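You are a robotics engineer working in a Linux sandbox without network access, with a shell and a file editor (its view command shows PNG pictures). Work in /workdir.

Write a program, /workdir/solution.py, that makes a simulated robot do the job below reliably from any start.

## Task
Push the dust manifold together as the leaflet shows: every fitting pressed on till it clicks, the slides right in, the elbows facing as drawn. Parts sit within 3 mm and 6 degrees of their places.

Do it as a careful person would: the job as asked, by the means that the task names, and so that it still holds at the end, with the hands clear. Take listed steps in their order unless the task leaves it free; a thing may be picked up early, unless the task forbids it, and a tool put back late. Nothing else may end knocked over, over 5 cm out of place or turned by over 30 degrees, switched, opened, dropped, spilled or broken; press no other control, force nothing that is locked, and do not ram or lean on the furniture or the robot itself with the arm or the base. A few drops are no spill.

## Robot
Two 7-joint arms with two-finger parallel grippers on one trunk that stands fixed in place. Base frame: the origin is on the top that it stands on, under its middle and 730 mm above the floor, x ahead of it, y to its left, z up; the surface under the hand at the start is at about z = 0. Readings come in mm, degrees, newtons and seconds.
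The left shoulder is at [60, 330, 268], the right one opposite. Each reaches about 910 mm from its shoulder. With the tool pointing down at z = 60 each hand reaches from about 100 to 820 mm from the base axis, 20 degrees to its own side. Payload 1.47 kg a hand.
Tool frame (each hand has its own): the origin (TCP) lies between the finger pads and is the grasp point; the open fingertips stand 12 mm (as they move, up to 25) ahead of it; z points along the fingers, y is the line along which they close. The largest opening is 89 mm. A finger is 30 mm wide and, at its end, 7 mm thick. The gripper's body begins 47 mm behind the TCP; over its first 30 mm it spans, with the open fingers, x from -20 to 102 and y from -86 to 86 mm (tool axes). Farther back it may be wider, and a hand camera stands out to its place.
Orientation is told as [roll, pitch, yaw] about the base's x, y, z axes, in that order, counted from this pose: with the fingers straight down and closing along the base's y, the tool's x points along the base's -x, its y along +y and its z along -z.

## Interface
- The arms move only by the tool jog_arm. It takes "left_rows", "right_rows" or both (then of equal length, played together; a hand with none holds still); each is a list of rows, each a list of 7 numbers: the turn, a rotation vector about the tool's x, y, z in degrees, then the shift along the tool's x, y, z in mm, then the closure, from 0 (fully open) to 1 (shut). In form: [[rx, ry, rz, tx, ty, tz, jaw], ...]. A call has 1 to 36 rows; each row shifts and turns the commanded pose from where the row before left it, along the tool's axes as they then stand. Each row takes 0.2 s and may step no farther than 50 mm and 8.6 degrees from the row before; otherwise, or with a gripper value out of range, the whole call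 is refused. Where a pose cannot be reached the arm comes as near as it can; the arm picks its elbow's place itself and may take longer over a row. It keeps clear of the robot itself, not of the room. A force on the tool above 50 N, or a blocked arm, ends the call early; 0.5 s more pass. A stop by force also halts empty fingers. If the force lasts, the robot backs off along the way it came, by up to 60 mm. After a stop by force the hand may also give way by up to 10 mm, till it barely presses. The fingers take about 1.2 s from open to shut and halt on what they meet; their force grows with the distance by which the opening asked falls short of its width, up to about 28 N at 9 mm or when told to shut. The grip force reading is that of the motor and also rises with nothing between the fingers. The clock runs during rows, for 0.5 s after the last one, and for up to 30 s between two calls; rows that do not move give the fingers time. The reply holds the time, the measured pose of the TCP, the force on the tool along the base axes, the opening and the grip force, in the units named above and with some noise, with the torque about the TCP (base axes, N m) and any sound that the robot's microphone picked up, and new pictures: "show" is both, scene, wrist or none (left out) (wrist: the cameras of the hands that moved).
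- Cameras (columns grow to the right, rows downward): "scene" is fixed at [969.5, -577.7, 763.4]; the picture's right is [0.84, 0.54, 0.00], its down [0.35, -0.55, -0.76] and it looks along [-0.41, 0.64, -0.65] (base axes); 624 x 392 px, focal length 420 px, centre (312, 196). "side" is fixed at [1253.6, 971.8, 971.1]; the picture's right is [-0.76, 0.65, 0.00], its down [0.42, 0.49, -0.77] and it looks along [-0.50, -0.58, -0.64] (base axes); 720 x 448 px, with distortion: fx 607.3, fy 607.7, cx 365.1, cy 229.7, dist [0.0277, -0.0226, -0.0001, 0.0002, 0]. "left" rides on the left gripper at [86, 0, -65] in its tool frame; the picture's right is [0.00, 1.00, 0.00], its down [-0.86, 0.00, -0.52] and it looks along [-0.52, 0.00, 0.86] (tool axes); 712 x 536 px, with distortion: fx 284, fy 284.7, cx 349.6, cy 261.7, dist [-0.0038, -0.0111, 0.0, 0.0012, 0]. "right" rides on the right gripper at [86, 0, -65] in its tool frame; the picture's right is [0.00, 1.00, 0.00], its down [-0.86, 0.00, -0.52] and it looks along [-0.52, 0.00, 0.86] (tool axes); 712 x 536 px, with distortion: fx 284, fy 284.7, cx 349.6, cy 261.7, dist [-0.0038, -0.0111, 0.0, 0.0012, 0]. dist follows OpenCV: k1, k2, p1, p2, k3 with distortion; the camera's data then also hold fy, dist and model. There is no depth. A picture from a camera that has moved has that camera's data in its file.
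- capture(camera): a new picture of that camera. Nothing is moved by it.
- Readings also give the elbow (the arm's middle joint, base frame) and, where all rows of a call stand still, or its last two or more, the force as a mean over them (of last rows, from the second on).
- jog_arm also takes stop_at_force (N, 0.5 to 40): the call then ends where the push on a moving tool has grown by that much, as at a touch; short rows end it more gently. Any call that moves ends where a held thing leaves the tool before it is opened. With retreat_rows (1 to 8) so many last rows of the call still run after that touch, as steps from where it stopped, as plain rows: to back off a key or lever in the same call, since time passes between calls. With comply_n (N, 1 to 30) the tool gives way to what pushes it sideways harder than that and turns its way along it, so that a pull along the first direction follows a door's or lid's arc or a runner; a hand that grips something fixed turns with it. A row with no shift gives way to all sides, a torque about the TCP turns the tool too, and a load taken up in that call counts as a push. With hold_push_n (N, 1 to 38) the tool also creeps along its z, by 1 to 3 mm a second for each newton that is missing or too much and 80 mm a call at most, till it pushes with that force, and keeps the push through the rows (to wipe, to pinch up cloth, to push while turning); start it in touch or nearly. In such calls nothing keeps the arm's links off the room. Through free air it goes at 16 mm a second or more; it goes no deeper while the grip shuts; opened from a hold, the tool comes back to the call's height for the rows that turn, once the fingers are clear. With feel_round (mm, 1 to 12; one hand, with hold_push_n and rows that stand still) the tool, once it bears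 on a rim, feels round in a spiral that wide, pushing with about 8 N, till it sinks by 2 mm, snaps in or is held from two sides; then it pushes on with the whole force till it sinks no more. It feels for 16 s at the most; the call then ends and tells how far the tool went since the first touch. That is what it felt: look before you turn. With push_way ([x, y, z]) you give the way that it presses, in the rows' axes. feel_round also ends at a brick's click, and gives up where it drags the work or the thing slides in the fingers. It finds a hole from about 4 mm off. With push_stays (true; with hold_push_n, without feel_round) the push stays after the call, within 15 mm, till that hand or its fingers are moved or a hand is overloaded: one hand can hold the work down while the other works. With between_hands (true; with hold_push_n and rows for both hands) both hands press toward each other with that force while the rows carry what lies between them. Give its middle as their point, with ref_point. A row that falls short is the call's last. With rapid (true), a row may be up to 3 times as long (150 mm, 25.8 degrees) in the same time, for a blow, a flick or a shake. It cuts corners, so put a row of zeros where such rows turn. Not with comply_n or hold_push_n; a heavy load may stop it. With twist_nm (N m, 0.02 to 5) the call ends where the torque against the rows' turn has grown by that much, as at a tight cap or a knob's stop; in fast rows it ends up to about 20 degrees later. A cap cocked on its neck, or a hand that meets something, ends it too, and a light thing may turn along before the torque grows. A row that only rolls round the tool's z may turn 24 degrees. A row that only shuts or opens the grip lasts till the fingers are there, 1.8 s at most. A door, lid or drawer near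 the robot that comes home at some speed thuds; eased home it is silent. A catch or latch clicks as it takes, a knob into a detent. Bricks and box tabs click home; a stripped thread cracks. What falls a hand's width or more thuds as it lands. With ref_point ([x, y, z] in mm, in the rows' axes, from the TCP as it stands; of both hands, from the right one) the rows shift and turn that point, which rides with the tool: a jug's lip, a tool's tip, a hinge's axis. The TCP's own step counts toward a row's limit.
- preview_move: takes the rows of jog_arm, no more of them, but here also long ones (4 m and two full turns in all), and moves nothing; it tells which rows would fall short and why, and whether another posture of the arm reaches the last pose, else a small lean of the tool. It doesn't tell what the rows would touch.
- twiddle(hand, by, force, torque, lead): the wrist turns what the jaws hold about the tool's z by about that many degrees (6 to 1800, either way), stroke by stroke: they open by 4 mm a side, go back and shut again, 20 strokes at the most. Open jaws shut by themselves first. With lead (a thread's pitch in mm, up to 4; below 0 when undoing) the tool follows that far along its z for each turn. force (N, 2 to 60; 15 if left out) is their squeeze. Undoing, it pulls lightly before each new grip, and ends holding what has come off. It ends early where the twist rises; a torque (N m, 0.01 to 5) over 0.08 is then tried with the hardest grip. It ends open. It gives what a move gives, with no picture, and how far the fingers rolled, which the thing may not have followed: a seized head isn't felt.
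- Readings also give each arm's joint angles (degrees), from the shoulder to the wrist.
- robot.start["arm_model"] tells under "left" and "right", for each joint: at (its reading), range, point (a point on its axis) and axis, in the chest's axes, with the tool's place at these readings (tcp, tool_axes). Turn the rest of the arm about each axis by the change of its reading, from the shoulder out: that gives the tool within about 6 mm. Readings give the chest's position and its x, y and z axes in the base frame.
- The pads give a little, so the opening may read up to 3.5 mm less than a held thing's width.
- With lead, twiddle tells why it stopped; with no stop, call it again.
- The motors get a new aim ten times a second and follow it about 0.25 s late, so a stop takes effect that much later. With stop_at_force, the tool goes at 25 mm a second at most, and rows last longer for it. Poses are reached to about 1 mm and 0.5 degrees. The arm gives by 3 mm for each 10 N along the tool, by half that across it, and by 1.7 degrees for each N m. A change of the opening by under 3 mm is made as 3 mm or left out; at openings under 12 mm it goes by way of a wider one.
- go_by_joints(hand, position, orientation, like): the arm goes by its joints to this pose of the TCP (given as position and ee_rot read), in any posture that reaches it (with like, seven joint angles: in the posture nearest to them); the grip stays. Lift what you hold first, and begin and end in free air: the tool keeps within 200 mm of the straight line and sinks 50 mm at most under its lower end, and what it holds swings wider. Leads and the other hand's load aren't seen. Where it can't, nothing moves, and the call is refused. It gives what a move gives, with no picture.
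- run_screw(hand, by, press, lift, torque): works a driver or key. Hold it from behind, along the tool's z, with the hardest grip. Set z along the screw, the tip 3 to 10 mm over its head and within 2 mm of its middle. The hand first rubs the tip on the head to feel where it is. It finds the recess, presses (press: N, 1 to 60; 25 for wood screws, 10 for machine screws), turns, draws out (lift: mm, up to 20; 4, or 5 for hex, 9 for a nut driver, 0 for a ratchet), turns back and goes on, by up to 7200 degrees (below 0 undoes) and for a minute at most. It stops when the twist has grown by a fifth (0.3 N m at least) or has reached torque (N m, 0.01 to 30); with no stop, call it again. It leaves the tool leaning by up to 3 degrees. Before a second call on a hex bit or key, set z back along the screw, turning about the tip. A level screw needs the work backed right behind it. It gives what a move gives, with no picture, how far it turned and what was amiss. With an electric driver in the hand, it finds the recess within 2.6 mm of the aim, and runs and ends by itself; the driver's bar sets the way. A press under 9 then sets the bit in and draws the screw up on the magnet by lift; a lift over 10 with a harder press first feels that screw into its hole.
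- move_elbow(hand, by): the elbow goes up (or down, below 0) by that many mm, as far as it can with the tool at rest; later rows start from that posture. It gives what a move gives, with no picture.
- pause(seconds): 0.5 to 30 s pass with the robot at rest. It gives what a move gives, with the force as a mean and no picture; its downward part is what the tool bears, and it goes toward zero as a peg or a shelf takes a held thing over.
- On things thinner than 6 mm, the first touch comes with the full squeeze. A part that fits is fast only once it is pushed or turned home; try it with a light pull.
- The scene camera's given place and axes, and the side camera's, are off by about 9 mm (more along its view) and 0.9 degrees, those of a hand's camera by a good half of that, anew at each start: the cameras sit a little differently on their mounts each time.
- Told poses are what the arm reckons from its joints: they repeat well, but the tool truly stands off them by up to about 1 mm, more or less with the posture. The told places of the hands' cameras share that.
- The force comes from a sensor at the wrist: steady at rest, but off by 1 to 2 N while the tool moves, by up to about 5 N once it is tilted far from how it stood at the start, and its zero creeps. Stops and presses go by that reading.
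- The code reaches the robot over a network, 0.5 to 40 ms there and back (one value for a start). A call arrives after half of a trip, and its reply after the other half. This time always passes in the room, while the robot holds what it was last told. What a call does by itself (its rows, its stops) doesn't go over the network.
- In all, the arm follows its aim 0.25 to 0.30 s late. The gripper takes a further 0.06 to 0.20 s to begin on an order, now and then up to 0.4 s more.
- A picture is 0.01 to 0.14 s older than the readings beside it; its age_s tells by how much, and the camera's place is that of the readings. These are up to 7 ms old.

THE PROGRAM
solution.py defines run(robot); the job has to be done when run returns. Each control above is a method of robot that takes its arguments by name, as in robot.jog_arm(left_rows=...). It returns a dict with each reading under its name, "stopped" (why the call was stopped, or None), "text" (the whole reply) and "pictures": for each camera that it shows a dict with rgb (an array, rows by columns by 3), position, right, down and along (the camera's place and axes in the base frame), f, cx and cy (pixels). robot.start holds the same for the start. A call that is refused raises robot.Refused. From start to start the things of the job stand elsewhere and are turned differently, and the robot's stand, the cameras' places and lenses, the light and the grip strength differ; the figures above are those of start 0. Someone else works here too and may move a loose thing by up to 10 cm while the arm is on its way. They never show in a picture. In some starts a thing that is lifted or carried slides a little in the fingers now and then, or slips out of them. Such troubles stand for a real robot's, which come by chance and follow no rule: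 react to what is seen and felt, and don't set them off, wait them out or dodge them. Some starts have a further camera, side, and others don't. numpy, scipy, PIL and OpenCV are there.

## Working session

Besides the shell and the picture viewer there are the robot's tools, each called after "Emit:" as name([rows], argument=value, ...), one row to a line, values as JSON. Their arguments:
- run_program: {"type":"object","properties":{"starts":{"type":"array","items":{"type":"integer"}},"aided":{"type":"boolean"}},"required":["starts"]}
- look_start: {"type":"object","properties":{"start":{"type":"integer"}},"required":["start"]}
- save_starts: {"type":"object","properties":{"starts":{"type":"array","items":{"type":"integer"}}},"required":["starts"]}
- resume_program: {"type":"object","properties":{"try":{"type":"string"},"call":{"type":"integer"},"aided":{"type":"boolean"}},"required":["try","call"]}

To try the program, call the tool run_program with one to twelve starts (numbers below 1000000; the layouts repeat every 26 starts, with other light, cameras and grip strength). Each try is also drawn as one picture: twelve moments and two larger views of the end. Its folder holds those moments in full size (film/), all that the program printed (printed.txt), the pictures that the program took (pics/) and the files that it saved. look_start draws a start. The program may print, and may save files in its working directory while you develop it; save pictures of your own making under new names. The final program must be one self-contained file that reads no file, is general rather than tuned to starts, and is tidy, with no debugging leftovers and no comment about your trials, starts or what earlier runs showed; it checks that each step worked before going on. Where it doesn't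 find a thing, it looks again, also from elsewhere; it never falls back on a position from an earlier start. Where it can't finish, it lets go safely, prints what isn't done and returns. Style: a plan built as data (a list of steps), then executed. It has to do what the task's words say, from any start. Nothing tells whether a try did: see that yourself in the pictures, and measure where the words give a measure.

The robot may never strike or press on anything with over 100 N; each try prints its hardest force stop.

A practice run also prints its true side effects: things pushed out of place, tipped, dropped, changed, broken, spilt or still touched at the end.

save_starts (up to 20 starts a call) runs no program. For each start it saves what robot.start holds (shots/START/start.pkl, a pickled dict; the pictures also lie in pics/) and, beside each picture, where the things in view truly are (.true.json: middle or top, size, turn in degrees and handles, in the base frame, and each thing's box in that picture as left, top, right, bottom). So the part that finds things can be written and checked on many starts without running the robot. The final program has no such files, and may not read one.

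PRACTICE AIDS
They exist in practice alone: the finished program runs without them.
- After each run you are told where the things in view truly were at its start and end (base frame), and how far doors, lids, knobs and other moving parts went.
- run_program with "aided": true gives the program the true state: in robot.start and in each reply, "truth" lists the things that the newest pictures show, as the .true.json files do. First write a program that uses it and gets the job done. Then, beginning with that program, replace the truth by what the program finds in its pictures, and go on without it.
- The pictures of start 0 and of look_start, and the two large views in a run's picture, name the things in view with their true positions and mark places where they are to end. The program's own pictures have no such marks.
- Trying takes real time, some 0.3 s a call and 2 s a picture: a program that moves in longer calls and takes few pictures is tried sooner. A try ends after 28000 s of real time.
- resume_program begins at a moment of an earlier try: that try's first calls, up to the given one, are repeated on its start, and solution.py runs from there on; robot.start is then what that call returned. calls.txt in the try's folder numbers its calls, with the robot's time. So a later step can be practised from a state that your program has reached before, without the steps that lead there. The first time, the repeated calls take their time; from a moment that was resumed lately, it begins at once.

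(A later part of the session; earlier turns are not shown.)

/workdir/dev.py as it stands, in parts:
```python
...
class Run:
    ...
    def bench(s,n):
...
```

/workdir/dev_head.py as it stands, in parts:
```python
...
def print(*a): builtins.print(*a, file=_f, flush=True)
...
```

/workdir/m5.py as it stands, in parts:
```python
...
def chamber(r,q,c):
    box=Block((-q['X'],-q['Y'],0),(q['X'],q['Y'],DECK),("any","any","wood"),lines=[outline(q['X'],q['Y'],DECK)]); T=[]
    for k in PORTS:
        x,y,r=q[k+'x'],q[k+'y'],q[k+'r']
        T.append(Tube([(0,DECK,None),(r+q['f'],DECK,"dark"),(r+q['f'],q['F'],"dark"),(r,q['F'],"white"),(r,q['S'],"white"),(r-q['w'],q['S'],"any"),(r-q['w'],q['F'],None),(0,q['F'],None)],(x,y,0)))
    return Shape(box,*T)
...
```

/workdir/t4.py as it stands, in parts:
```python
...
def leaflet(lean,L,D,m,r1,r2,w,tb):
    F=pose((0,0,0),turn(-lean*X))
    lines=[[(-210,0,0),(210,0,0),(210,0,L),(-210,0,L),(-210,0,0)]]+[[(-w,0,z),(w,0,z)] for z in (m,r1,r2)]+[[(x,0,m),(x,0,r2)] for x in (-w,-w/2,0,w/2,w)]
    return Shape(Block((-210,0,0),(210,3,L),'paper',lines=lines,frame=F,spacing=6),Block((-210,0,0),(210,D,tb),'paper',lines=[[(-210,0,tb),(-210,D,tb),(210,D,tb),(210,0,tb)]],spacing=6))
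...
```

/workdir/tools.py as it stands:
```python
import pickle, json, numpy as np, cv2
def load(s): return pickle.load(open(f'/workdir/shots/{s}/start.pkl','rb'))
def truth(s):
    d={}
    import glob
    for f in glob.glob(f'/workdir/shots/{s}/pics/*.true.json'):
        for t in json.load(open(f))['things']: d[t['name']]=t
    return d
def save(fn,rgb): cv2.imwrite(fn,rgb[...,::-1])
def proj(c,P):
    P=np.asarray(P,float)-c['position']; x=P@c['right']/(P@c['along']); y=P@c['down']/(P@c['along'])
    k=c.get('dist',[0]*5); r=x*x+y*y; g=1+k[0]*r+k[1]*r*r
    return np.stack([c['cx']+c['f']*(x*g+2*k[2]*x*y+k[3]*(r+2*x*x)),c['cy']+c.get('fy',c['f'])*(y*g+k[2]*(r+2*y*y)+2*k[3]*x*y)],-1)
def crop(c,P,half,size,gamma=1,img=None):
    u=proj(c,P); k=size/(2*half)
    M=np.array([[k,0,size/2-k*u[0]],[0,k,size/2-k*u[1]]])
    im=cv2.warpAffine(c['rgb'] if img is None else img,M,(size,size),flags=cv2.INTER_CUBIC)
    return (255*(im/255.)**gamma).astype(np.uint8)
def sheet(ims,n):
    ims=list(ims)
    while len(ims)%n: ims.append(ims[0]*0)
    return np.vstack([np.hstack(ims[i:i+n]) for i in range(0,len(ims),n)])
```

```bash
cd /workdir; cat dev_head.py; cat dev.py; grep -n "^ *8[45][0-9] \|^85[0-3]" runs/023_start150/calls.txt | cut -c1-400 | tail -12
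```

```text
# ================= development tracing (not part of the final program)
import builtins, pickle, time, traceback
_f = open("log.txt", "w"); _p = open("states.pkl", "wb"); _G = dict(depth=0, pics=0, calls=0, truth={}, bench=None, fits=[], stack=[], fitter=None)
def print(*a): builtins.print(*a, file=_f, flush=True)
def note(*a): print('  ' * _G['depth'], *a)
np.set_printoptions(precision=1, suppress=True, linewidth=200)
_call = Rig.call
CAP = 3000
class Overtime(BaseException): pass
def _logged(self, control, **k):
    if self.reading['t'] > CAP: raise Overtime()
    try:
        r = _call(self, control, **k)
    except Halt as e:
        note('REFUSED', control, e); raise
    _G['calls'] += 1
    R = self.reading; side = k.get('hand') or ('left' if 'left_rows' in k else 'right')
    extra = [l for l in R['text'].split('\n') if not l.startswith(('left_', 'right_', 'chest', 't:', 'left joints', 'right joints'))]
    note('. #%d %.0fs' % (_G['calls'], R['t']), control[:3], side[0], R[side + '_position'], 'F', R[side + '_wrist_force'], 'w', R[side + '_opening'], ' '.join('%s=%s' % (a[:4], b) for a, b in k.items() if a in ('stop_at_force', 'hold_push_n', 'feel_round', 'comply_n')),
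          ('dq %.0f' % abs(np.array(k['like']) - R[side + '_joint angles']).max()) if 'like' in k else '', ('STOP ' + str(r)) if r else '', *extra)
    return r
Rig.call = _logged
def _state():
    b = _G['bench']; f = _G['fitter']
    return dict(poses={t.name: t.pose for t in [b.chamber, b.leaflet, *b.pegs, *b.parts.values()]}, boards=[x.pose for x in b.boards], fitted={p.name: p.sits for p in b.parts.values() if p.fitted},
                cams={a.side: (a.camera.mount, a.camera.cast) for a in b.rig.arms}, arms={a.side: (a.aim, a.jaw, a.parked) for a in b.rig.arms}, reading={k: v for k, v in b.rig.reading.items() if k not in ('pictures', 'truth')},
                stack=list(_G['stack']), calls=_G['calls'], part=f.part.name if f else _G.get('sought'), grasp=f and f.grasp, holder=f and f.holder and f.holder.side)
def _look(rig, cam):
    r = rig.robot.capture(camera=cam.name); _G['calls'] += 1; _G['pics'] += 1
    for t in r.get('truth', []): _G['truth'][t['name']] = t
    pic = r['pictures'][cam.name]
    pickle.dump(dict(_state(), kind='pic', n=_G['pics'], side=cam.name, pic={k: v for k, v in pic.items() if k != 'rgb'}, truth=r.get('truth')), _p); _p.flush()
    note('. #%d PIC %d %s' % (_G['calls'], _G['pics'], cam.name))
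    return View(pic, cam, np.vstack([mast_balls()] + [arm.outline() for arm in rig.arms]))
Rig.look = _look
def _tname(p):
    return {'cap': 'green blanking cap', 'adaptor': 'vacuum hose adaptor', 'gate': p.colour + ' blast gate', 'slide': p.colour + ' gate slide', 'riser': p.name + ' pipe', 'elbow': p.name.replace('elbow', 'pipe elbow')}[p.kind]
def _vs(p):
    t = _G['truth'].get(_tname(p))
    if not t or p.pose is None: return ''
    return 'err %s tilt %.1f/%s yaw %.1f/%s' % (p.middle - t['centre'], angle_between(p.pose[:3, 2], Z), t['tilt'], azimuth_of(p.pose[:3, 0]), t['yaw'])
_best_fits = best_fits
def best_fits(*a):
    r = _best_fits(*a); _G['fits'].append(r[0][0] if r else 0); return r
_shade = slot_shade
def slot_shade(*a):
    r = _shade(*a); r[0] > 4 and _G['fits'].append(round(r[0]) + min(r[1], .99)); return r
def _trace(cls, name, after=None):
    fn = getattr(cls, name)
    def w(self, *a, **k):
        if cls is Fitter: _G['fitter'] = self
        if name == 'confirm': _G['fitter'] = None; _G['sought'] = a[0].name
        if cls is Job: _G['bench'] = self.bench
        label = name + ''.join(' ' + str(getattr(x, 'part', '') or getattr(x, 'name', '')) for x in a[:1])
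        if name == 'fit' and cls is Job: pickle.dump(dict(_state(), kind='step', step=a[0].part), _p); _p.flush()
        note('>', label); _G['depth'] += 1; _G['stack'].append(name); n = len(_G['fits']); t = time.process_time()
        old = getattr(self, 'grasp', None)
        try:
            r = fn(self, *a, **k)
            note('<', name, ' '.join('%.2f' % x for x in _G['fits'][n:][-8:]) if after else '', after(self, a, r, old) if after else '', 'cpu %.0f' % (time.process_time() - t) if time.process_time() - t > 3 else '') if after or time.process_time() - t > 3 else None
            return r
        except Halt as e:
            if not getattr(e, 'told', 0): note('!! HALT', name, e, ' '.join('%.2f' % x for x in _G['fits'][n:][-8:])); e.told = 1
            raise
        except Exception as e:
            if not getattr(e, 'told', 0): note('!! HALT BUG', name, repr(e), traceback.format_exc()[-900:]); e.told = 1
            raise
        finally: _G['depth'] -= 1; _G['stack'].pop()
    setattr(cls, name, w)
def _delta(a, b):
    c = inverse(a) @ b; return '%s %s' % (c[:3, 3], rotvec_of(c[:3, :3]))
_trace(Job, 'survey', lambda s, a, r, o: ''.join('\n      %s %s' % (p.name, 'MISSING' if p.pose is None else _vs(p)) for p in s.bench.parts.values()))
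_trace(Job, 'fit'); _trace(Job, 'stand_clear')
_trace(Bench, 'confirm', lambda s, a, r, o: '%s %s' % (bool(r), _vs(a[0]))); _trace(Bench, 'find_slot', lambda s, a, r, o: '%s %s' % (r, _vs(a[0]))); _trace(Bench, 'tour')
_trace(Planner, 'next_move', lambda s, a, m, o: ('%.1f ' % m.cost + ('' if m.seats else 'REST ') + ' '.join('%s%.0f/%.0f' % (h.arm.side[0], s.grips.widths[h.grip], angle_between(h.tool[:3, 2], -Z)) for h in m.holds)) if m else 'NONE')
for _n in 'pick_up hand_over set_down seat press_on slide_in press_home push_on let_go make_room'.split(): _trace(Fitter, _n)
_trace(Fitter, 'sighting', lambda s, a, r, o: _delta(a[1], r))
_trace(Fitter, 'check_grasp', lambda s, a, r, o: _delta(o, s.grasp) + ' ' + _vs(s.held))
_trace(Bench, 'manifold_in', lambda s, a, r, o: 'seat %s tilt %.1f' % ((s.seat_of(a[1], r) - s.seat_of(a[1]))[:3, 3], angle_between(r.pose[:3, 2], Z)))
_trace(Fitter, 'inspect', lambda s, a, r, o: '%.1f mm %.1f deg %s ' % (np.linalg.norm(r[0]), r[1], r[0]) + _vs(s.part))
_trace(Fitter, 'call_helper', lambda s, a, r, o: r and 'angle %.0f' % angle_between(carry(r.tool, HAND_CAMERA[:3, 3]) - s.held.middle, carry(s.holder.tool, HAND_CAMERA[:3, 3]) - s.held.middle))
_run = run
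RESUME = None
def run(robot):
    t = time.time()
    try:
        pickle.dump(dict(kind='start', start={k: v for k, v in robot.start.items() if k != 'pictures'}), _p)
        for x in robot.start.get('truth', []): _G['truth'][x['name']] = x
        _run(robot)
    except BaseException:
        print(traceback.format_exc()); builtins.print('CRASH', traceback.format_exc()[-300:])
    print('real %.0f cpu %.0f calls %d pics %d' % (time.time() - t, time.process_time(), _G['calls'], _G['pics']))
from tools import *
import time, glob, os
for _f in sorted(glob.glob('/workdir/src/*.py')): exec(compile(open(_f).read(),_f,'exec'))
np.set_printoptions(precision=2,suppress=True,linewidth=200)
def Cam(n='x'): return Camera(n)
def links_of(S): return {h:Linkage(S['arm_model'][h],pose(S['chest position'],np.transpose(S['chest axes']))) for h in('left','right')}
def robot_balls(K,r):
    out=[mast_balls()]
    for h,k in K.items():
        T,B=k.balls(np.array(r[h+'_joint angles'])); T=pose(r[h+'_position'],Rotation.from_euler('xyz',r[h+'_ee_rot'],True).as_matrix()@TOOL_DOWN)
        out+=[k.column,B,carry_balls(T,gripper_balls(np.clip(r[h+'_opening'],0,89)))]
    return np.vstack(out)
def overlay(things,v,at=None,half=None,size=500,gamma=.8,others=(),r=1):
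    if at is None: c0=v.size/2; k=size/v.size[0]; sz=(size,int(size*.753))
    else: c0=v.project(at); k=size/(2*half*v.scale_at(at)); sz=(size,size)
    o=np.array(sz)/2
    im=cv2.warpAffine(v.picture['rgb'],np.array([[k,0,o[0]-k*c0[0]],[0,k,o[1]-k*c0[1]]]),sz,flags=cv2.INTER_CUBIC)
    im=(255*(im/255.)**gamma).astype(np.uint8)
    for t in things:
        if t.pose is None: continue
        P=carry(t.pose,t.shape.edges(carry(inverse(t.pose),v.eye),3000)[0]); P=P[v.sees(P,[x for x in others if x is not t])]
        for u in (v.project(P)-c0)*k+o: cv2.circle(im,tuple(np.round(u).astype(int).tolist()),r,(0,255,0),-1)
    return im
def loadrun(d):
    S,LOG,T=pickle.load(open(f'/workdir/runs/{d}/log.pkl','rb')); K=links_of(S); C={n:Cam(n) for n in('left','right','scene','side')}
    V=[]
    for e in LOG:
        v=View(e['pic'],C[e['side']],robot_balls(K,e['reading'])); v.tag=e['tag']; v.reading=e['reading']; V.append(v)
    return S,V,T,C
class FakeRig: pass
def bench_of(d):
    S,V,T,C=loadrun(d); b=Bench(FakeRig()); R=[v for v in V if v.tag=='round']
    b.find_large_things(R[:-1],R[-1])
    return b,S,[v for v in V if v.camera.name!='scene'],T,C
def tname(p):
    return {'cap':'green blanking cap','adaptor':'vacuum hose adaptor','gate':p.colour+' blast gate','slide':p.colour+' gate slide','riser':p.name+' pipe','elbow':p.name.replace('elbow','pipe elbow')}[p.kind]
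class Run:
    def __init__(s,d):
        s.dir=glob.glob(f'/workdir/runs/*{d}')[0]; s.pics={}; s.steps={}; f=open(s.dir+'/states.pkl','rb')
        while True:
            try: e=pickle.load(f)
            except Exception: break
            if e['kind']=='start': s.start=e['start']
            elif e['kind']=='pic': s.pics[e['n']]=e
            else: s.steps.setdefault(e['step'],e)
        s.K=links_of(s.start); s.files=sorted((x for x in glob.glob(s.dir+'/pics/*.png') if not x.split('/')[-1].startswith('000')),key=lambda x:int(x.split('/')[-1].split('_')[0])); s.C={n:Camera(n) for n in('left','right','scene')}
    def view(s,n):
        e=s.pics[n]; c=s.C[e['side']]
        if e['side'] in e['cams']: c.mount,c.cast=e['cams'][e['side']]
        rgb=cv2.imread(s.files[n-1])[...,::-1].copy()
        return View(dict(e['pic'],rgb=rgb),c,robot_balls(s.K,e['reading']))
    def bench(s,n):
        e=s.pics[n] if n in s.pics else s.steps[n]
        class R: start=e['reading']|{'arm_model':s.start['arm_model']}
        b=Bench(Rig(R)); P=e['poses']; b.chamber.pose=P['chamber']; b.leaflet.pose=P['leaflet']; b.pegs=[Thing('pegs',pegs_shape(),P['pegs'])] if 'pegs' in P else []
        b.boards=[Thing('board',board_shape(),x) for x in e['boards']]
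        for p in b.parts.values():
            p.pose=P[p.name]
            if p.name in e['fitted']:
                p.sits=e['fitted'][p.name] if isinstance(e['fitted'],dict) else inverse(b.chamber.pose)@b.seat_of(p); b.chamber.shape=b.chamber.shape.joined(p.shape,p.sits)
        b.held=None; b.rig.room=b.room()
        if e['holder']: b.held=replace(b.parts[e['part']],pose=[a for a in b.rig.arms if a.side==e['holder']][0].tool@e['grasp'])
        b.part=b.held or (b.parts[e['part']] if e['part'] else None)
        return b
848:848 1235.2 s go_by_joints
849:849 1238.1 s jog_arm
850:850 1241.2 s go_by_joints
851:851 1244.0 s go_by_joints
852:852 1249.3 s go_by_joints
853:853 1251.3 s go_by_joints
854:854 1251.3 s capture
855:855 1251.3 s capture
856:856 1252.7 s jog_arm
857:857 1253.8 s jog_arm
858:858 1255.0 s jog_arm
859:859 1255.9 s jog_arm
```

```bash
cd /workdir; export OMP_NUM_THREADS=1 OPENBLAS_NUM_THREADS=1; cat runs/023_start150/printed.txt | tail -20 | cut -c1-400; cat > t37.py <<'E'
from dev import *
R=Run('023_start150')
for n in (161,162,163):
    e=R.pics[n]; r=e['reading']
    print(n,e['calls'],r['right_joint angles'],r['right_position'],r['right_elbow'],r['left_joint angles'])
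b=R.bench(162)
print('leaflet',b.leaflet.pose, 'chamber',b.chamber.pose, b.rig.room)
print([a.linkage.bounds for a in b.rig.arms])
E
python t37.py; cat src/h_bench.py
```

```text
161 838 [24.3, -9.7, 3.0, 41.7, 2.4, 100.2, 68.5] [365.5, -154.8, 787.8] [61.0, -327.0, 566.0] [-18.9, 26.5, -0.9, 103.1, 0.8, 49.4, 69.9]
162 846 [24.3, -9.7, 3.1, 41.7, 2.4, 100.2, 68.5] [365.4, -154.7, 787.8] [61.0, -327.0, 566.0] [-18.1, 26.2, -1.8, 102.5, 1.2, 50.3, 69.9]
163 854 [28.2, 35.4, 0.8, 83.5, 74.4, 53.6, -148.7] [612.0, 143.0, 243.5] [247.2, -229.0, 476.1] [1.9, 12.7, 4.9, 105.7, -3.0, 61.6, 99.6]
leaflet [[  0.03  -1.     0.   349.21]
 [  1.     0.03   0.   292.4 ]
 [ -0.     0.     1.     0.75]
 [  0.     0.     0.     1.  ]] chamber [[ -0.02  -1.     0.   540.  ]
 [  1.    -0.02   0.   270.76]
 [  0.     0.     1.     0.  ]
 [  0.     0.     0.     1.  ]] Room(frame=array([[  0.02,  -1.  ,   0.  , 546.71],
       [  1.  ,   0.02,   0.  , 272.08],
       [ -0.  ,  -0.  ,   1.  ,   0.  ],
       [  0.  ,   0.  ,   0.  ,   1.  ]]), wall=np.float64(651.4769506844063), ends=(np.float64(-710.998988384209), np.float64(533.9210360317591)))
[array([[-171., -112., -171.,    1., -171.,  -91., -171.],
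       [ 171.,  114.,  171.,  147.,  171.,  174.,  171.]]), array([[-171., -112., -171.,    1., -171.,  -91., -171.],
       [ 171.,  114.,  171.,  147.,  171.,  174.,  171.]])]


def slanted(azimuth, *choices):
    """Directions of view that lean from straight down by so many degrees, toward an azimuth changed by so many."""
    return [level(azimuth + change) * np.tan(np.radians(lean)) - Z for lean, change in choices]


PLAIN, SHADED = .07, .12


class Bench:
    """What stands where, as far as the cameras have shown it."""

    def __init__(self, rig):
        self.rig = rig
        self.chamber, self.leaflet = Thing("chamber", chamber_shape()), Thing("leaflet", leaflet_shape())
        self.boards, self.pegs, self.last_seen = [], [], []
        self.parts = all_parts()

    @property
    def loose(self):
        return [part for part in self.parts.values() if part.pose is not None and not part.fitted]

    def things(self, but=None):
        return [thing for thing in [self.chamber, self.leaflet, *self.pegs, *self.loose] if thing is not but]

    def solids(self, but=None):
        return self.things(but) + self.boards + self.last_seen

    def obstacles(self, but=None):
        return Obstacles(self.solids(but))

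    def seat_of(self, part, chamber=None):
        """Where a part is to go. A slide follows its gate; the others stand upright, however their mates lean."""
        mate, seat = self.parts.get(part.mate), part.seat
        if mate:
            seat = (mate.sits if mate.fitted else inverse(self.chamber.pose) @ self.seat_of(mate)) @ seat
        return (chamber or self.chamber).pose @ (seat if part.kind == "slide" else pose(seat[:3, 3], part.seat[:3, :3]))

    def fix(self, part):
        """Makes a part a piece of the manifold."""
        part.sits = inverse(self.chamber.pose) @ part.pose
        if part.is_round:
            part.sits[:3, :3] = swing(Z, part.sits[:3, 2])
        self.chamber.shape = self.chamber.shape.joined(part.shape, part.sits)

    def balanced(self, views):
        views = [view for view in views if view]
        for view in views:
            view.balance([self.chamber, *self.boards])
        return views

    def nearest_arms(self, point):
        return sorted(self.rig.arms, key=lambda arm: np.linalg.norm(arm.linkage.shoulder - point))

    def calibrate(self, camera, views, offsets):
        """Finds the chamber anew in one camera's views and by it how that camera sits; tells how sure that is."""
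        views, trials = [view for view in views if view.camera is camera], [(.36, np.eye(4), self.chamber.pose)]
        for offset in offsets:
            camera.mount = pose(offset)
            fit = fits_of_large(self.chamber, yawed([np.eye(3)], 6), self.chamber.middle, 100, views, [])[0][1]
            refine([fit], views, (8, 6, 5, 4, 3, 3, 2, 2, 1.2, .8), also=[camera])
            trials.append((support(fit, views, slack=1), camera.mount, fit.pose))
            if trials[-1][0] > .5:
                break
        sureness, camera.mount, self.chamber.pose = max(trials, key=lambda trial: trial[0])
        return sureness

    def find_leaflet_and_boards(self, views):
        near, known = self.chamber.middle, [] if self.leaflet.pose is None else [self.leaflet.pose]
        upright_or_fallen = yawed([np.eye(3), turn(-110.5 * X)], 5)
        self.leaflet.pose = fits_of_large(self.leaflet, upright_or_fallen, near, 420, views, [self.chamber], known)[0][1].pose
        known, self.boards = [board.pose for board in self.boards], []
        for sureness, fit in fits_of_large(Thing("board", board_shape()), yawed([np.eye(3)], 6, 180), near, 560, views,
                                           [self.chamber, self.leaflet], known):
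            if sureness > .25 and all(np.linalg.norm(fit.middle - board.middle) > 240 for board in self.boards):
                self.boards = (self.boards + [fit])[:2]

    def find_large_things(self, views, scene):
        self.chamber.pose = from_scene = fits_of_large(self.chamber, yawed([np.eye(3)], 6), 450 * X, 560, [scene], [])[0][1].pose
        for camera in dict.fromkeys(view.camera for view in views):
            self.calibrate(camera, views, [np.zeros(3)])
        scene.camera.mount = inverse(scene.told) @ self.chamber.pose @ inverse(from_scene) @ scene.told
        self.find_leaflet_and_boards(self.balanced(views + [scene]))

    def room(self):
        """The boards lie along the bench, the leaflet stands toward the wall, and the robot stands clear of that wall."""
        ends = np.array([thing.middle * (X + Y) for thing in (*self.boards, self.chamber, self.leaflet)][:2])
        back = unit(np.cross(Z, ends[1] - ends[0]))
        back *= np.sign(back @ (self.leaflet.middle - ends[0]))
        frame = pose(ends.mean(0), np.transpose([np.cross(back, Z), back, Z]))
        columns = carry(inverse(frame), [arm.linkage.shoulder for arm in self.rig.arms])
        along = [*columns[:, 0], *(carry(inverse(frame), ends)[:, :1] + [-125, 125]).ravel()]
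        taken = carry_balls(inverse(frame), np.vstack([arm.linkage.balls(arm.linkage.rest)[1] for arm in self.rig.arms]))
        wall = max(columns[:, 1].max() + 140, np.max(taken[:, 1] + taken[:, 3]))
        return Room(frame, wall, (min(along) - 100, max(along) + 100))

    def mark_limits(self):
        self.rig.obstacles, self.rig.room = Obstacles([self.leaflet], floor=95), self.room()
        for arm in self.rig.arms:
            arm.confine()

    def first_look(self):
        """Finds the large things while the arms stay where they are, since nothing is known yet of what is near them."""
        for arm in self.rig.arms:
            if arm.tool[2, 3] < 345:
                arm.move(shifted(arm.aim, (350 - arm.tool[2, 3]) * Z), step=30)
        views = [view for arm in self.rig.arms for view in arm.look_round()]
        self.find_large_things(views, self.rig.look(Camera("scene")))
        self.mark_limits()
        return views

    def tour(self, turned=0):
        """Pictures of the chamber from both hands, and of each board and what lies round it from four sides."""
        views = []
        for arm in self.rig.arms:
            arm.other.park()
            for board in self.boards:
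                if self.nearest_arms(board.middle)[0] is arm:
                    leans = (28, 0), (28, 25), (28, -25), (15, 0), (3, 0), (40, 180)
                    views += [arm.look_at(board.middle, slanted(azimuth_of(board.pose[:3, 0]) + turned + side, *leans), 330)
                              for side in (0, 90, 180, 270)]
            ahead = azimuth_of(self.chamber.middle - arm.linkage.shoulder) + turned / 2
            for side in (-110, 0, 110):
                leans = (25, 0), (25, 40), (25, -40), (45, 0), (50, -side / 2), (55, -side)
                views.append(arm.look_at(self.chamber.middle, slanted(ahead + side, *leans), 210))
        return self.balanced(views)

    def take_stock(self, views):
        """Works out from the views how the hands' cameras sit and where everything is."""
        cameras = list(dict.fromkeys(view.camera for view in views))
        for camera in cameras:
            if self.calibrate(camera, views, np.vstack([np.zeros(3), 11 * spread(10)])) < .4:
                raise Halt(f"the {camera.name} camera cannot make out the chamber")
        refine([self.chamber], views, (2, 1.2, .8), also=cameras)
        self.find_leaflet_and_boards(self.balanced(views))
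        self.mark_limits()
        self.find_parts(self.parts.values(), self.balanced(views), self.chamber.middle, 800)
        refine([self.chamber, *self.boards, *self.loose], views, (1, .7, .6), self.things(), also=cameras)
        pegs = [board.pose @ pose(rotation=turn(yaw * Z)) for board in self.boards for yaw in (0, 180)]
        self.pegs = [fit for _, fit in best_fits(Thing("pegs", pegs_shape()), pegs, views, self.things(), (1.5, 1))[:1]]

    def floor_at(self, points):
        """The height of the surface under points, leaving out the boards."""
        return DECK * np.all(abs(carry(inverse(self.chamber.pose), points)[..., :2]) < (150, 90), axis=-1)

    def free_spots(self, part, rotation):
        """Level places on the bench or a board where a part, so turned, can be put, and how much room there is round each."""
        feet = np.vstack([np.zeros(3)] + [arm.linkage.shoulder * (X + Y) for arm in self.rig.arms])
        standing = np.vstack([feet] + [carry(thing.pose, thing.shape.hull) for thing in (self.chamber, *self.boards)])
        borders = ConvexHull(standing[:, :2]).equations
        spots = grid(np.arange(0, 900, 15), np.arange(-800, 800, 15))
        spots = spots[(spots[:, :2] @ borders[:, :2].T + borders[:, 2]).max(1) < -65]
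        taken = np.vstack([carry(thing.pose, thing.shape.cloud[::5]) for thing in self.things(but=part)])
        room = np.minimum(cKDTree(taken[:, :2]).query(spots[:, :2])[0], cdist(spots, feet).min(1) - 110)
        reach = np.linalg.norm((part.shape.hull - part.shape.middle) @ rotation[:2].T, axis=1).max()
        for board in self.boards:
            beyond = (abs(carry(inverse(board.pose), spots)[:, :2]) - board.shape.high[:2]).max(1)
            spots[beyond < 0, 2], room[abs(beyond) < reach + 4] = board.shape.high[2], 0
        return spots[room > reach + 18], room[room > reach + 18] - reach

    def best_fit(self, part, poses, views, others):
        """The best supported fit of a part, from these poses, that doesn't reach into what it lies on."""
        fits = [(sureness, fit) for sureness, fit in best_fits(part, poses, views, others, CLOSING_IN)
                if carry(fit.pose, part.shape.hull)[:, 2].min() > self.floor_at(fit.middle) - 4]
        return fits[0] if fits else (0.0, replace(part, pose=poses[0]))

    def fit_at(self, part, seed, views, others):
        """The best fit of a part whose own colour shows at the seed."""
        poses = resting(part.shape, stances(part), (seed * (X + Y) + self.floor_at(seed) * Z)[None])
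        poses = shifted(poses, (seed - carry(poses, part.shape.painted(part.colour).mean(0))) * (X + Y))
        steps = np.arange(-20, 21, 5)
        poses, scores = scan(part.shape, poses, grid(steps, steps, (0, 9)), views[:4], 3.5)
        poses = poses[distinct(part.shape, poses, scores, 40, 4)]
        poses, scores = scan(part.shape, poses, grid(*[(-3, -1.5, 0, 1.5, 3)] * 3), views, 2.5)
        sureness, fit = self.best_fit(part, poses[distinct(part.shape, poses, scores, 6, 6)], views, others)
        return self.best_fit(part, look_alikes(fit), views, others) if sureness > .2 else (sureness, fit)

    def find_parts(self, parts, views, centre, reach, others=None):
        """Looks for parts in the views, within reach of a point. Each gets its leads, and the best of them as its pose."""
        missing, steps = list(parts), np.arange(-reach, reach + 1, 5)
        others = others or [thing for thing in self.things() if thing not in missing]
        points = grid(steps, steps, (10, 18, 26, 34, 44, 56)) + centre * (X + Y)
        points[:, 2] += self.floor_at(points)
        points = points[votes(points, views)[[list(PAINTS).index(part.colour) for part in missing]].max(0) > .1]
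        points = points[Obstacles(others).tree.query(points, distance_upper_bound=9)[0] > 9]
        evidence, fits = dict(zip(PAINTS, votes(points, views, [self.chamber, self.leaflet]))), []

        def accept(least):
            for sureness, fit, part in sorted(fits, key=lambda entry: -entry[0]):
                if sureness > least and part in missing and not any(overlaps(fit, other) for other in others):
                    part.pose = fit.pose
                    missing.remove(part), others.append(part)
                    apart = part.shape.tree.query(carry(inverse(part.pose), points), distance_upper_bound=12)[0]
                    evidence[part.colour][apart < 12] = 0

        for colour in dict.fromkeys(part.colour for part in parts):
            for _ in range(30):
                rivals = [part for part in missing if part.colour == colour]
                if not rivals or evidence[colour].max(initial=0) < .25:
                    break
                seed = points[evidence[colour].argmax()]
                evidence[colour][np.linalg.norm((points - seed)[:, :2], axis=1) < 24] = 0
                best_views = views_of(seed, views, [self.chamber, self.leaflet], 6)
                fits += [(*self.fit_at(part, seed, best_views, others), part) for part in rivals if best_views]
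                accept(.42)
        accept(.27)
        for sureness, fit, part in sorted(fits, key=lambda entry: -entry[0]):
            known = [lead.middle for lead in part.leads] + ([] if part in missing else [part.middle])
            if sureness > .2 and all(np.linalg.norm(fit.middle - place) > 60 for place in known):
                part.leads.append(fit)
        return [part for part in parts if part not in missing]

    def manifold_in(self, views, part):
        """The manifold as the first view has it; the other views are shifted to agree, so that the arms' errors cancel out."""
        others = [self.leaflet, part]

        def fits_from(start):
            return [fit_in(view, replace(self.chamber, pose=start), others) for view in views]

        def best(fits):
            return max(fits, key=lambda pair: pair[0])

        fits = fits_from(self.chamber.pose)
        if best(fits)[0] < FAIRLY_SURE:
            far = fits_from(fits_of_large(self.chamber, yawed([np.eye(3)], 6), self.chamber.middle, 160, views, others)[0][1].pose)
            fits = far if best(far)[0] > max(best(fits)[0] + .08, FAIRLY_SURE) else fits
        sureness, clearest = best(fits)
        if sureness < LOST:
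            raise Halt("the chamber cannot be made out")
        if sureness > FAIRLY_SURE:
            self.chamber.pose = pose(clearest.pose[:3, 3] * (X + Y), turn(azimuth_of(clearest.pose[:3, 0]) * Z))
        for view, (_, fit) in zip(views, fits):
            view.told = fits[0][1].pose @ inverse(fit.pose) @ view.told
        return fits[0][1]

    def look_closely(self, point, azimuths, lean=35):
        """Pictures of a point from near by, toward each azimuth, by whichever arm gets there."""
        leans = [(lean, 0), (lean, 25), (lean, -25), (lean - 12, 0), (lean, 55), (lean, -55), (12, 0)]
        self.rig.obstacles, views = self.obstacles(), []
        for arm in self.nearest_arms(point):
            arm.other.park()
            for azimuth in azimuths[len(views):]:
                views += self.balanced([arm.look_at(point, slanted(azimuth, *leans), 195)
                                        or arm.look_at(point, slanted(azimuth, *leans, (50, 110), (50, -110)), 300)])
            if views:
                break
        return views

    def confirm(self, part):
        """Takes a close look where a part is thought to be; if it is there, corrects its pose and gives the pictures."""
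        ahead = azimuth_of(part.middle - self.nearest_arms(part.middle)[0].linkage.shoulder)
        views = self.look_closely(part.middle, [ahead - 55, ahead + 55])
        sureness, fit = self.best_fit(part, look_alikes(part), views, self.things(part)) if views else (0.0, part)
        if sureness < SURE and views:
            views += self.look_closely(part.middle, [ahead + 180])
            guesses, found = [fit.pose, fit_near(part, views, self.things(part))[1].pose], replace(part, leads=[])
            if self.find_parts([found], views, part.middle, 150, self.things(part)):
                guesses += look_alikes(found)
            sureness, fit = self.best_fit(part, guesses, views, self.things(part))
        rivals = [other for other in self.loose if other is not part and overlaps(fit, other)]
        if sureness < FAIRLY_SURE or any(support(rival, views, self.things(part), .7) > sureness for rival in rivals):
            return None
        if overlaps(fit, self.leaflet) or overlaps(fit, self.chamber) and np.linalg.norm((self.seat_of(part) - fit.pose)[:3, 3]) > 20:
            return None
        part.pose = fit.pose
        self.follow_neighbours(part, views)
        return views

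    def follow_neighbours(self, part, views):
        """Corrects the poses of the loose parts round one, which may have been nudged or moved."""
        astray = []
        for other in self.loose:
            if other is not part and np.linalg.norm(other.middle - part.middle) < 140:
                seen = views_of(other.middle, views, [self.chamber, self.leaflet], 3)
                if len(seen) > 1:
                    sureness, fit = self.best_fit(other, [other.pose], seen, self.things(other))
                    if sureness > FAIRLY_SURE:
                        other.pose = fit.pose
                    else:
                        astray.append(other)
        if astray:
            self.find_parts(astray, views, part.middle, 220)

    def find_slot(self, gate, views):
        """Turns a gate's pose so that its slot is on the right side; tells whether the slot could be made out."""
        quarters, others = pose(rotation=turn(np.arange(0, 360, 90)[:, None] * Z)), self.things(gate)
        sides, best = gate.pose @ quarters, [(0.0, 0.0)] * 4
        unvisited = abs(sides[:, 2, 1]) < .7
        while True:
            for view in views:
                sureness, fit = best_fits(replace(gate, stiffness=NEAR), [gate.pose], [view], others, CLOSING_IN, 700)[0]
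                if sureness > FAIRLY_SURE:
                    best = list(map(max, best, [slot_shade(replace(gate, pose=side), view, others) for side in fit.pose @ quarters]))
            heights, shades = np.transpose(best)
            slotted, plain = (heights > 5) & (shades > SHADED), (heights > 8.5) & (shades < PLAIN)
            unvisited &= ~plain
            if not unvisited.any() and not slotted.any():
                slotted = ~plain
            if slotted.sum() == 1:
                gate.pose = sides[slotted.argmax()]
                return True
            if not unvisited.any():
                return False
            side = np.argmax(unvisited * (1 + shades))
            views, unvisited[side] = self.look_closely(gate.middle, [azimuth_of(sides[side, :3, 1])], 52), False

    def locate(self, part):
        """Gives close pictures of a part; where it isn't as thought, follows other leads and then searches the bench anew."""
        if part.pose is not None:
            self.last_seen.append(replace(part))
        for search in range(3):
            if search:
                self.rig.obstacles, part.leads = Obstacles(self.things() + self.last_seen, floor=60), []
                self.find_parts([part], self.tour(turned=45 * search), self.chamber.middle, 800)
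            for _ in range(4):
                if part.pose is not None and (views := self.confirm(part)):
                    self.last_seen = [ghost for ghost in self.last_seen if ghost.name != part.name]
                    return views
                part.pose = part.leads.pop(0).pose if part.leads else None
        raise Halt(f"the {part.name} is nowhere to be seen")
```

View /workdir/runs/023_start150/film.png

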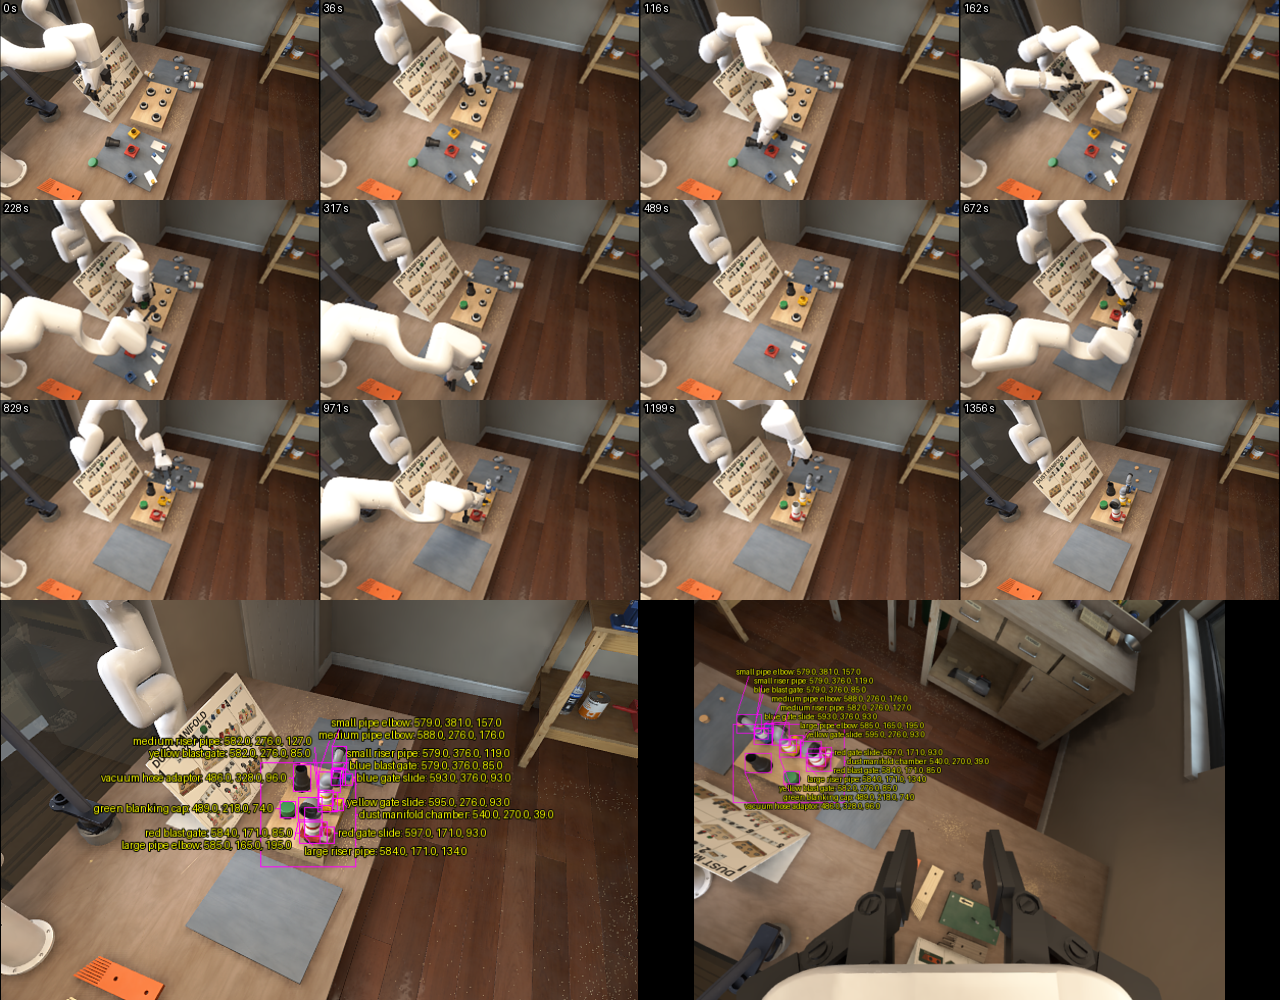

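```bash
cd /workdir; cat mock.py; cat t31.py; grep -h " dq [1-9][0-9]" runs/02[0-3]*/log.txt | awk '{for(i=1;i<=NF;i++) if($i=="dq") print $(i+1)}' | sort -n | uniq -c | tail -40; grep -h " dq " runs/02[0-3]*/log.txt | wc -l
```

```text
# the whole plan on an ideal robot, from the state after a run's survey: mock.py [-v] run...
from dev import *
import sys,traceback
V='-v' in sys.argv
class Refused(Exception): pass
class Fake:
    Refused=Refused
    def __init__(s,reading,model):
        s.r=dict(reading,arm_model=model,text='',stopped=None,heard=None); s.start=s.r; s.K=links_of(s.r); s.calls=0; s.width={'left':0,'right':0}
        for h in s.K: s.put(h,np.array(s.r[h+'_joint angles']))
    def put(s,h,q):
        T=s.K[h].forward(q)[0]; s.r=dict(s.r); s.r[h+'_joint angles']=q; s.r[h+'_position']=T[:3,3]; s.r[h+'_ee_rot']=Rotation.from_matrix(T[:3,:3]@TOOL_DOWN).as_euler('xyz',True); s.r[h+'_wrist_force']=np.zeros(3)
    def go_by_joints(s,hand,position,orientation,like):
        s.calls+=1; T=pose(position,Rotation.from_euler('xyz',orientation,True).as_matrix()@TOOL_DOWN); s.put(hand,s.K[hand].solve(T[None],np.array([like]))[0][0]); return s.r
    def jog_arm(s,left_rows=None,right_rows=None,**k):
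        s.calls+=1; h='left' if left_rows else 'right'; q=np.array(s.r[h+'_joint angles']); T=s.K[h].forward(q)[0]
        for row in left_rows or right_rows: T=T@pose(row[3:6],turn(row[:3]))
        s.put(h,s.K[h].solve(T[None],q[None],30)[0][0]); s.r[h+'_opening']=(1-row[6])*89 if row[6]<1 else s.width[h]; return s.r
Rig.look=lambda s,c: 1
Bench.balanced=lambda s,v:[x for x in v if x]
def confirm(s,part):
    ahead = azimuth_of(part.middle - s.nearest_arms(part.middle)[0].linkage.shoulder); v=s.look_closely(part.middle,[ahead-55,ahead+55])
    if len(v)<2: say('views',len(v))
    return v
Bench.confirm=confirm; Bench.find_slot=lambda s,g,v:True
Bench.find_parts=lambda *a,**k:[]
Fitter.sighting=lambda s,a,e:e
_take=Fitter.take
def take(s,hold): s.rig.robot.width[hold.arm.side]=s.grips.widths[hold.grip]; return _take(s,hold)
Fitter.take=take
def check(s,*h):
    if h and not h[0]: say('NOHELPER')
    s.holder.load=balls_at(14*np.unique(np.round(carry(s.grasp,s.part.shape.cloud)/14),axis=0),11); return spun_like(s.held,s.bench.seat_of(s.part))
Fitter.check_grasp=check
def put(s,helper): s.holder.move(s.check_grasp(helper)@inverse(s.grasp)); s.rig.clicks=1; return s.holder.aim
Fitter.press_on=Fitter.slide_in=put
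def finish(s,v):
    s.rig.obstacles=s.bench.obstacles(but=s.part)
    if not s.planner.presses(): say('NOPRESS')
    return s.is_started()
Fitter.finish=finish
def fa(s,shift,force,step=0): s.move(shifted(s.aim,shift*8/26)); return True
Arm.feel_along=fa
_nm=Planner.next_move
def nm(s):
    t=time.time(); m=_nm(s); say((('%.1f '%m.cost+('' if m.seats else 'REST ')+' '.join('%s%.0f/%.0f'%(h.arm.side[0],s.grips.widths[h.grip],angle_between(h.tool[:3,2],-Z)) for h in m.holds)) if m else 'NONE'),quiet=bool(m and m.seats and len(m.holds)==2 and m.cost<7)); return m
Planner.next_move=nm
_mr=Fitter.make_room
def mr(s): r=_mr(s); say('room',r); return r
Fitter.make_room=mr
_lg=Fitter.let_go
def lg(s): say('HALT',s.trouble,[f.name for f in traceback.extract_tb(sys.exc_info()[2])][1:3]); return _lg(s)
Fitter.let_go=lg
OUT=[]
def parts_of(a,q,others):
    tools,links=a.linkage.balls(q[None]); hand=carry_balls(tools,a.hand_balls()); mv=np.concatenate([links,hand],1)
    ap=np.linalg.norm(hand[:,:,None,:3]-links[:,None,9:17,:3],axis=-1)
    return dict(sh=a.rig.obstacles.gap(links[:,:3]),lk=a.rig.obstacles.gap(links[:,3:]),hd=a.rig.obstacles.gap(hand),room=a.rig.room.gap(mv[:,3:]),mast=gap_between(mv,mast_balls()),oth=gap_between(mv,others),col=gap_between(np.concatenate([links[:,-5:],hand],1),a.linkage.column),slf=(ap-hand[:,:,None,3]-links[:,None,9:17,3]).min((1,2)))
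_way=Arm.way_to
def way(s,goal):
    try: return _way(s,goal)
    except Halt:
        if '-w' in sys.argv and not sys.argv.remove('-w'):
            print('NOWAY',s.side,s.posture.round(),goal.round(),s.linkage.forward(goal)[0][:3,3].round(),'other',s.other.posture.round())
            for k in np.linspace(0,1,9): print('   ',k,{n:round(float(x[0])) for n,x in parts_of(s,s.posture+(goal-s.posture)*k,s.other.balls()).items() if x[0]<25})
        raise
Arm.way_to=way
def say(*a,quiet=False):
    if V or not quiet: OUT.append(' '.join(map(str,a)))
def job_of(d):
    if d.startswith('w'): P,B,S=pickle.load(open(f'world/{d[1:]}.pkl','rb')); e,model=dict(poses=P,boards=B,reading=S),S['arm_model']
    else: R=Run(d); e=list(R.steps.values())[0]; model=R.start['arm_model']
    j=Job(Fake(e['reading'],model)); b=j.bench; P=e['poses']
    b.chamber.pose=P['chamber']; b.leaflet.pose=P['leaflet']; b.pegs=[Thing('pegs',pegs_shape(),P['pegs'])]; b.boards=[Thing('board',board_shape(),x) for x in e['boards']]
    for p in b.parts.values(): p.pose=P[p.name]
    b.mark_limits(); b.rig.obstacles=b.obstacles(); j.surveyed=True; return j
if __name__=='__main__':
  for d in [a for a in sys.argv[1:] if a[0]!='-']:
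    d,*only=d.split(':'); j=job_of(d); t=time.time(); print('==',d,*[a.linkage.bounds[:,0].round() for a in j.rig.arms],flush=True)
    for step in make_plan()[1:]:
        p=j.bench.parts.get(step.part); OUT.clear()
        if p and p.pose is None: tr='missing'
        elif p and only and step.part.replace(' ','_') not in only: p.pose=j.bench.seat_of(p); j.bench.fix(p); continue
        else: tr=j.trouble_with(step)
        if tr and p: p.pose=j.bench.seat_of(p); j.bench.fix(p); j.bench.last_seen=[]
        if OUT or tr: print(' ',step.part,'|',' ; '.join(OUT)[:400],('FAILED '+tr) if tr else '',flush=True)
    print('  calls',j.rig.robot.calls,'cpu %.0f'%(time.time()-t),flush=True)
from mock import *
import dev
def setup(d,name):
    j=job_of(d); b=j.bench
    for step in make_plan()[1:]:
        if step.part==name: break
        p=b.parts[step.part]; p.pose=b.seat_of(p); b.fix(p)
    return b,b.parts[name]
if __name__=='__main__':
  b,p=setup('021_start137','medium riser')
  p.handles=p.handles+[Handle(69/2*Z,69,[Z],2)]
  pl=Planner(b,p); b.rig.obstacles=b.obstacles(but=p); G=pl.grips
  poses=pl.spins(p.pose); at,grip=(i.ravel() for i in np.meshgrid(np.arange(len(poses)),np.arange(len(G.costs))))
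  tools=poses[at]@G.tools[grip]; k=angle_between(tools[:,:3,2],-Z)<65; k[k]=G.sound(grip[k]); tools,grip=tools[k],grip[k]
  for play in (11,7,4):
    g=np.min([hand_gaps(b.rig.obstacles,backed(tools,bk),G.widths[grip]+play) for bk in (0,30,65)],0)
    print(play,{float(w):(round(g[G.widths[grip]==w].max(),1),round(angle_between(tools[G.widths[grip]==w][g[G.widths[grip]==w].argmax(),:3,2],-Z))) for w in np.unique(G.widths[grip])})
  b,p=setup('016_start119','medium elbow'); pl=Planner(b,p); picks=pl.picks(); seats=pl.on_seat()
  print(len(pl.carries(picks,seats)))
  mt=Planner.meeting
  def m(s,a,c,sp):
      r=mt(s,a,c,sp); print('meeting',a.arm.side,pl.grips.widths[a.grip],pl.grips.tools[a.grip][:3,2],pl.grips.widths[c.grip],pl.grips.tools[c.grip][:3,2],bool(r)); return r
  Planner.meeting=m
  print(pl.handovers(picks,seats), p.pose)
  for arm in b.rig.arms:
    print([(float(pl.grips.widths[h.grip]),pl.grips.tools[h.grip][:3,2].round(1).tolist()) for h in pl.varied([h for h in picks if h.arm is arm],70)][:12])
     16 10
     15 11
     13 12
     11 13
      4 14
      3 15
      4 17
      3 18
      2 19
      1 20
      1 21
      1 22
      2 23
      1 27
      1 43
      1 60
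      2 80
      1 99
      1 105
      1 106
      1 116
2261
```

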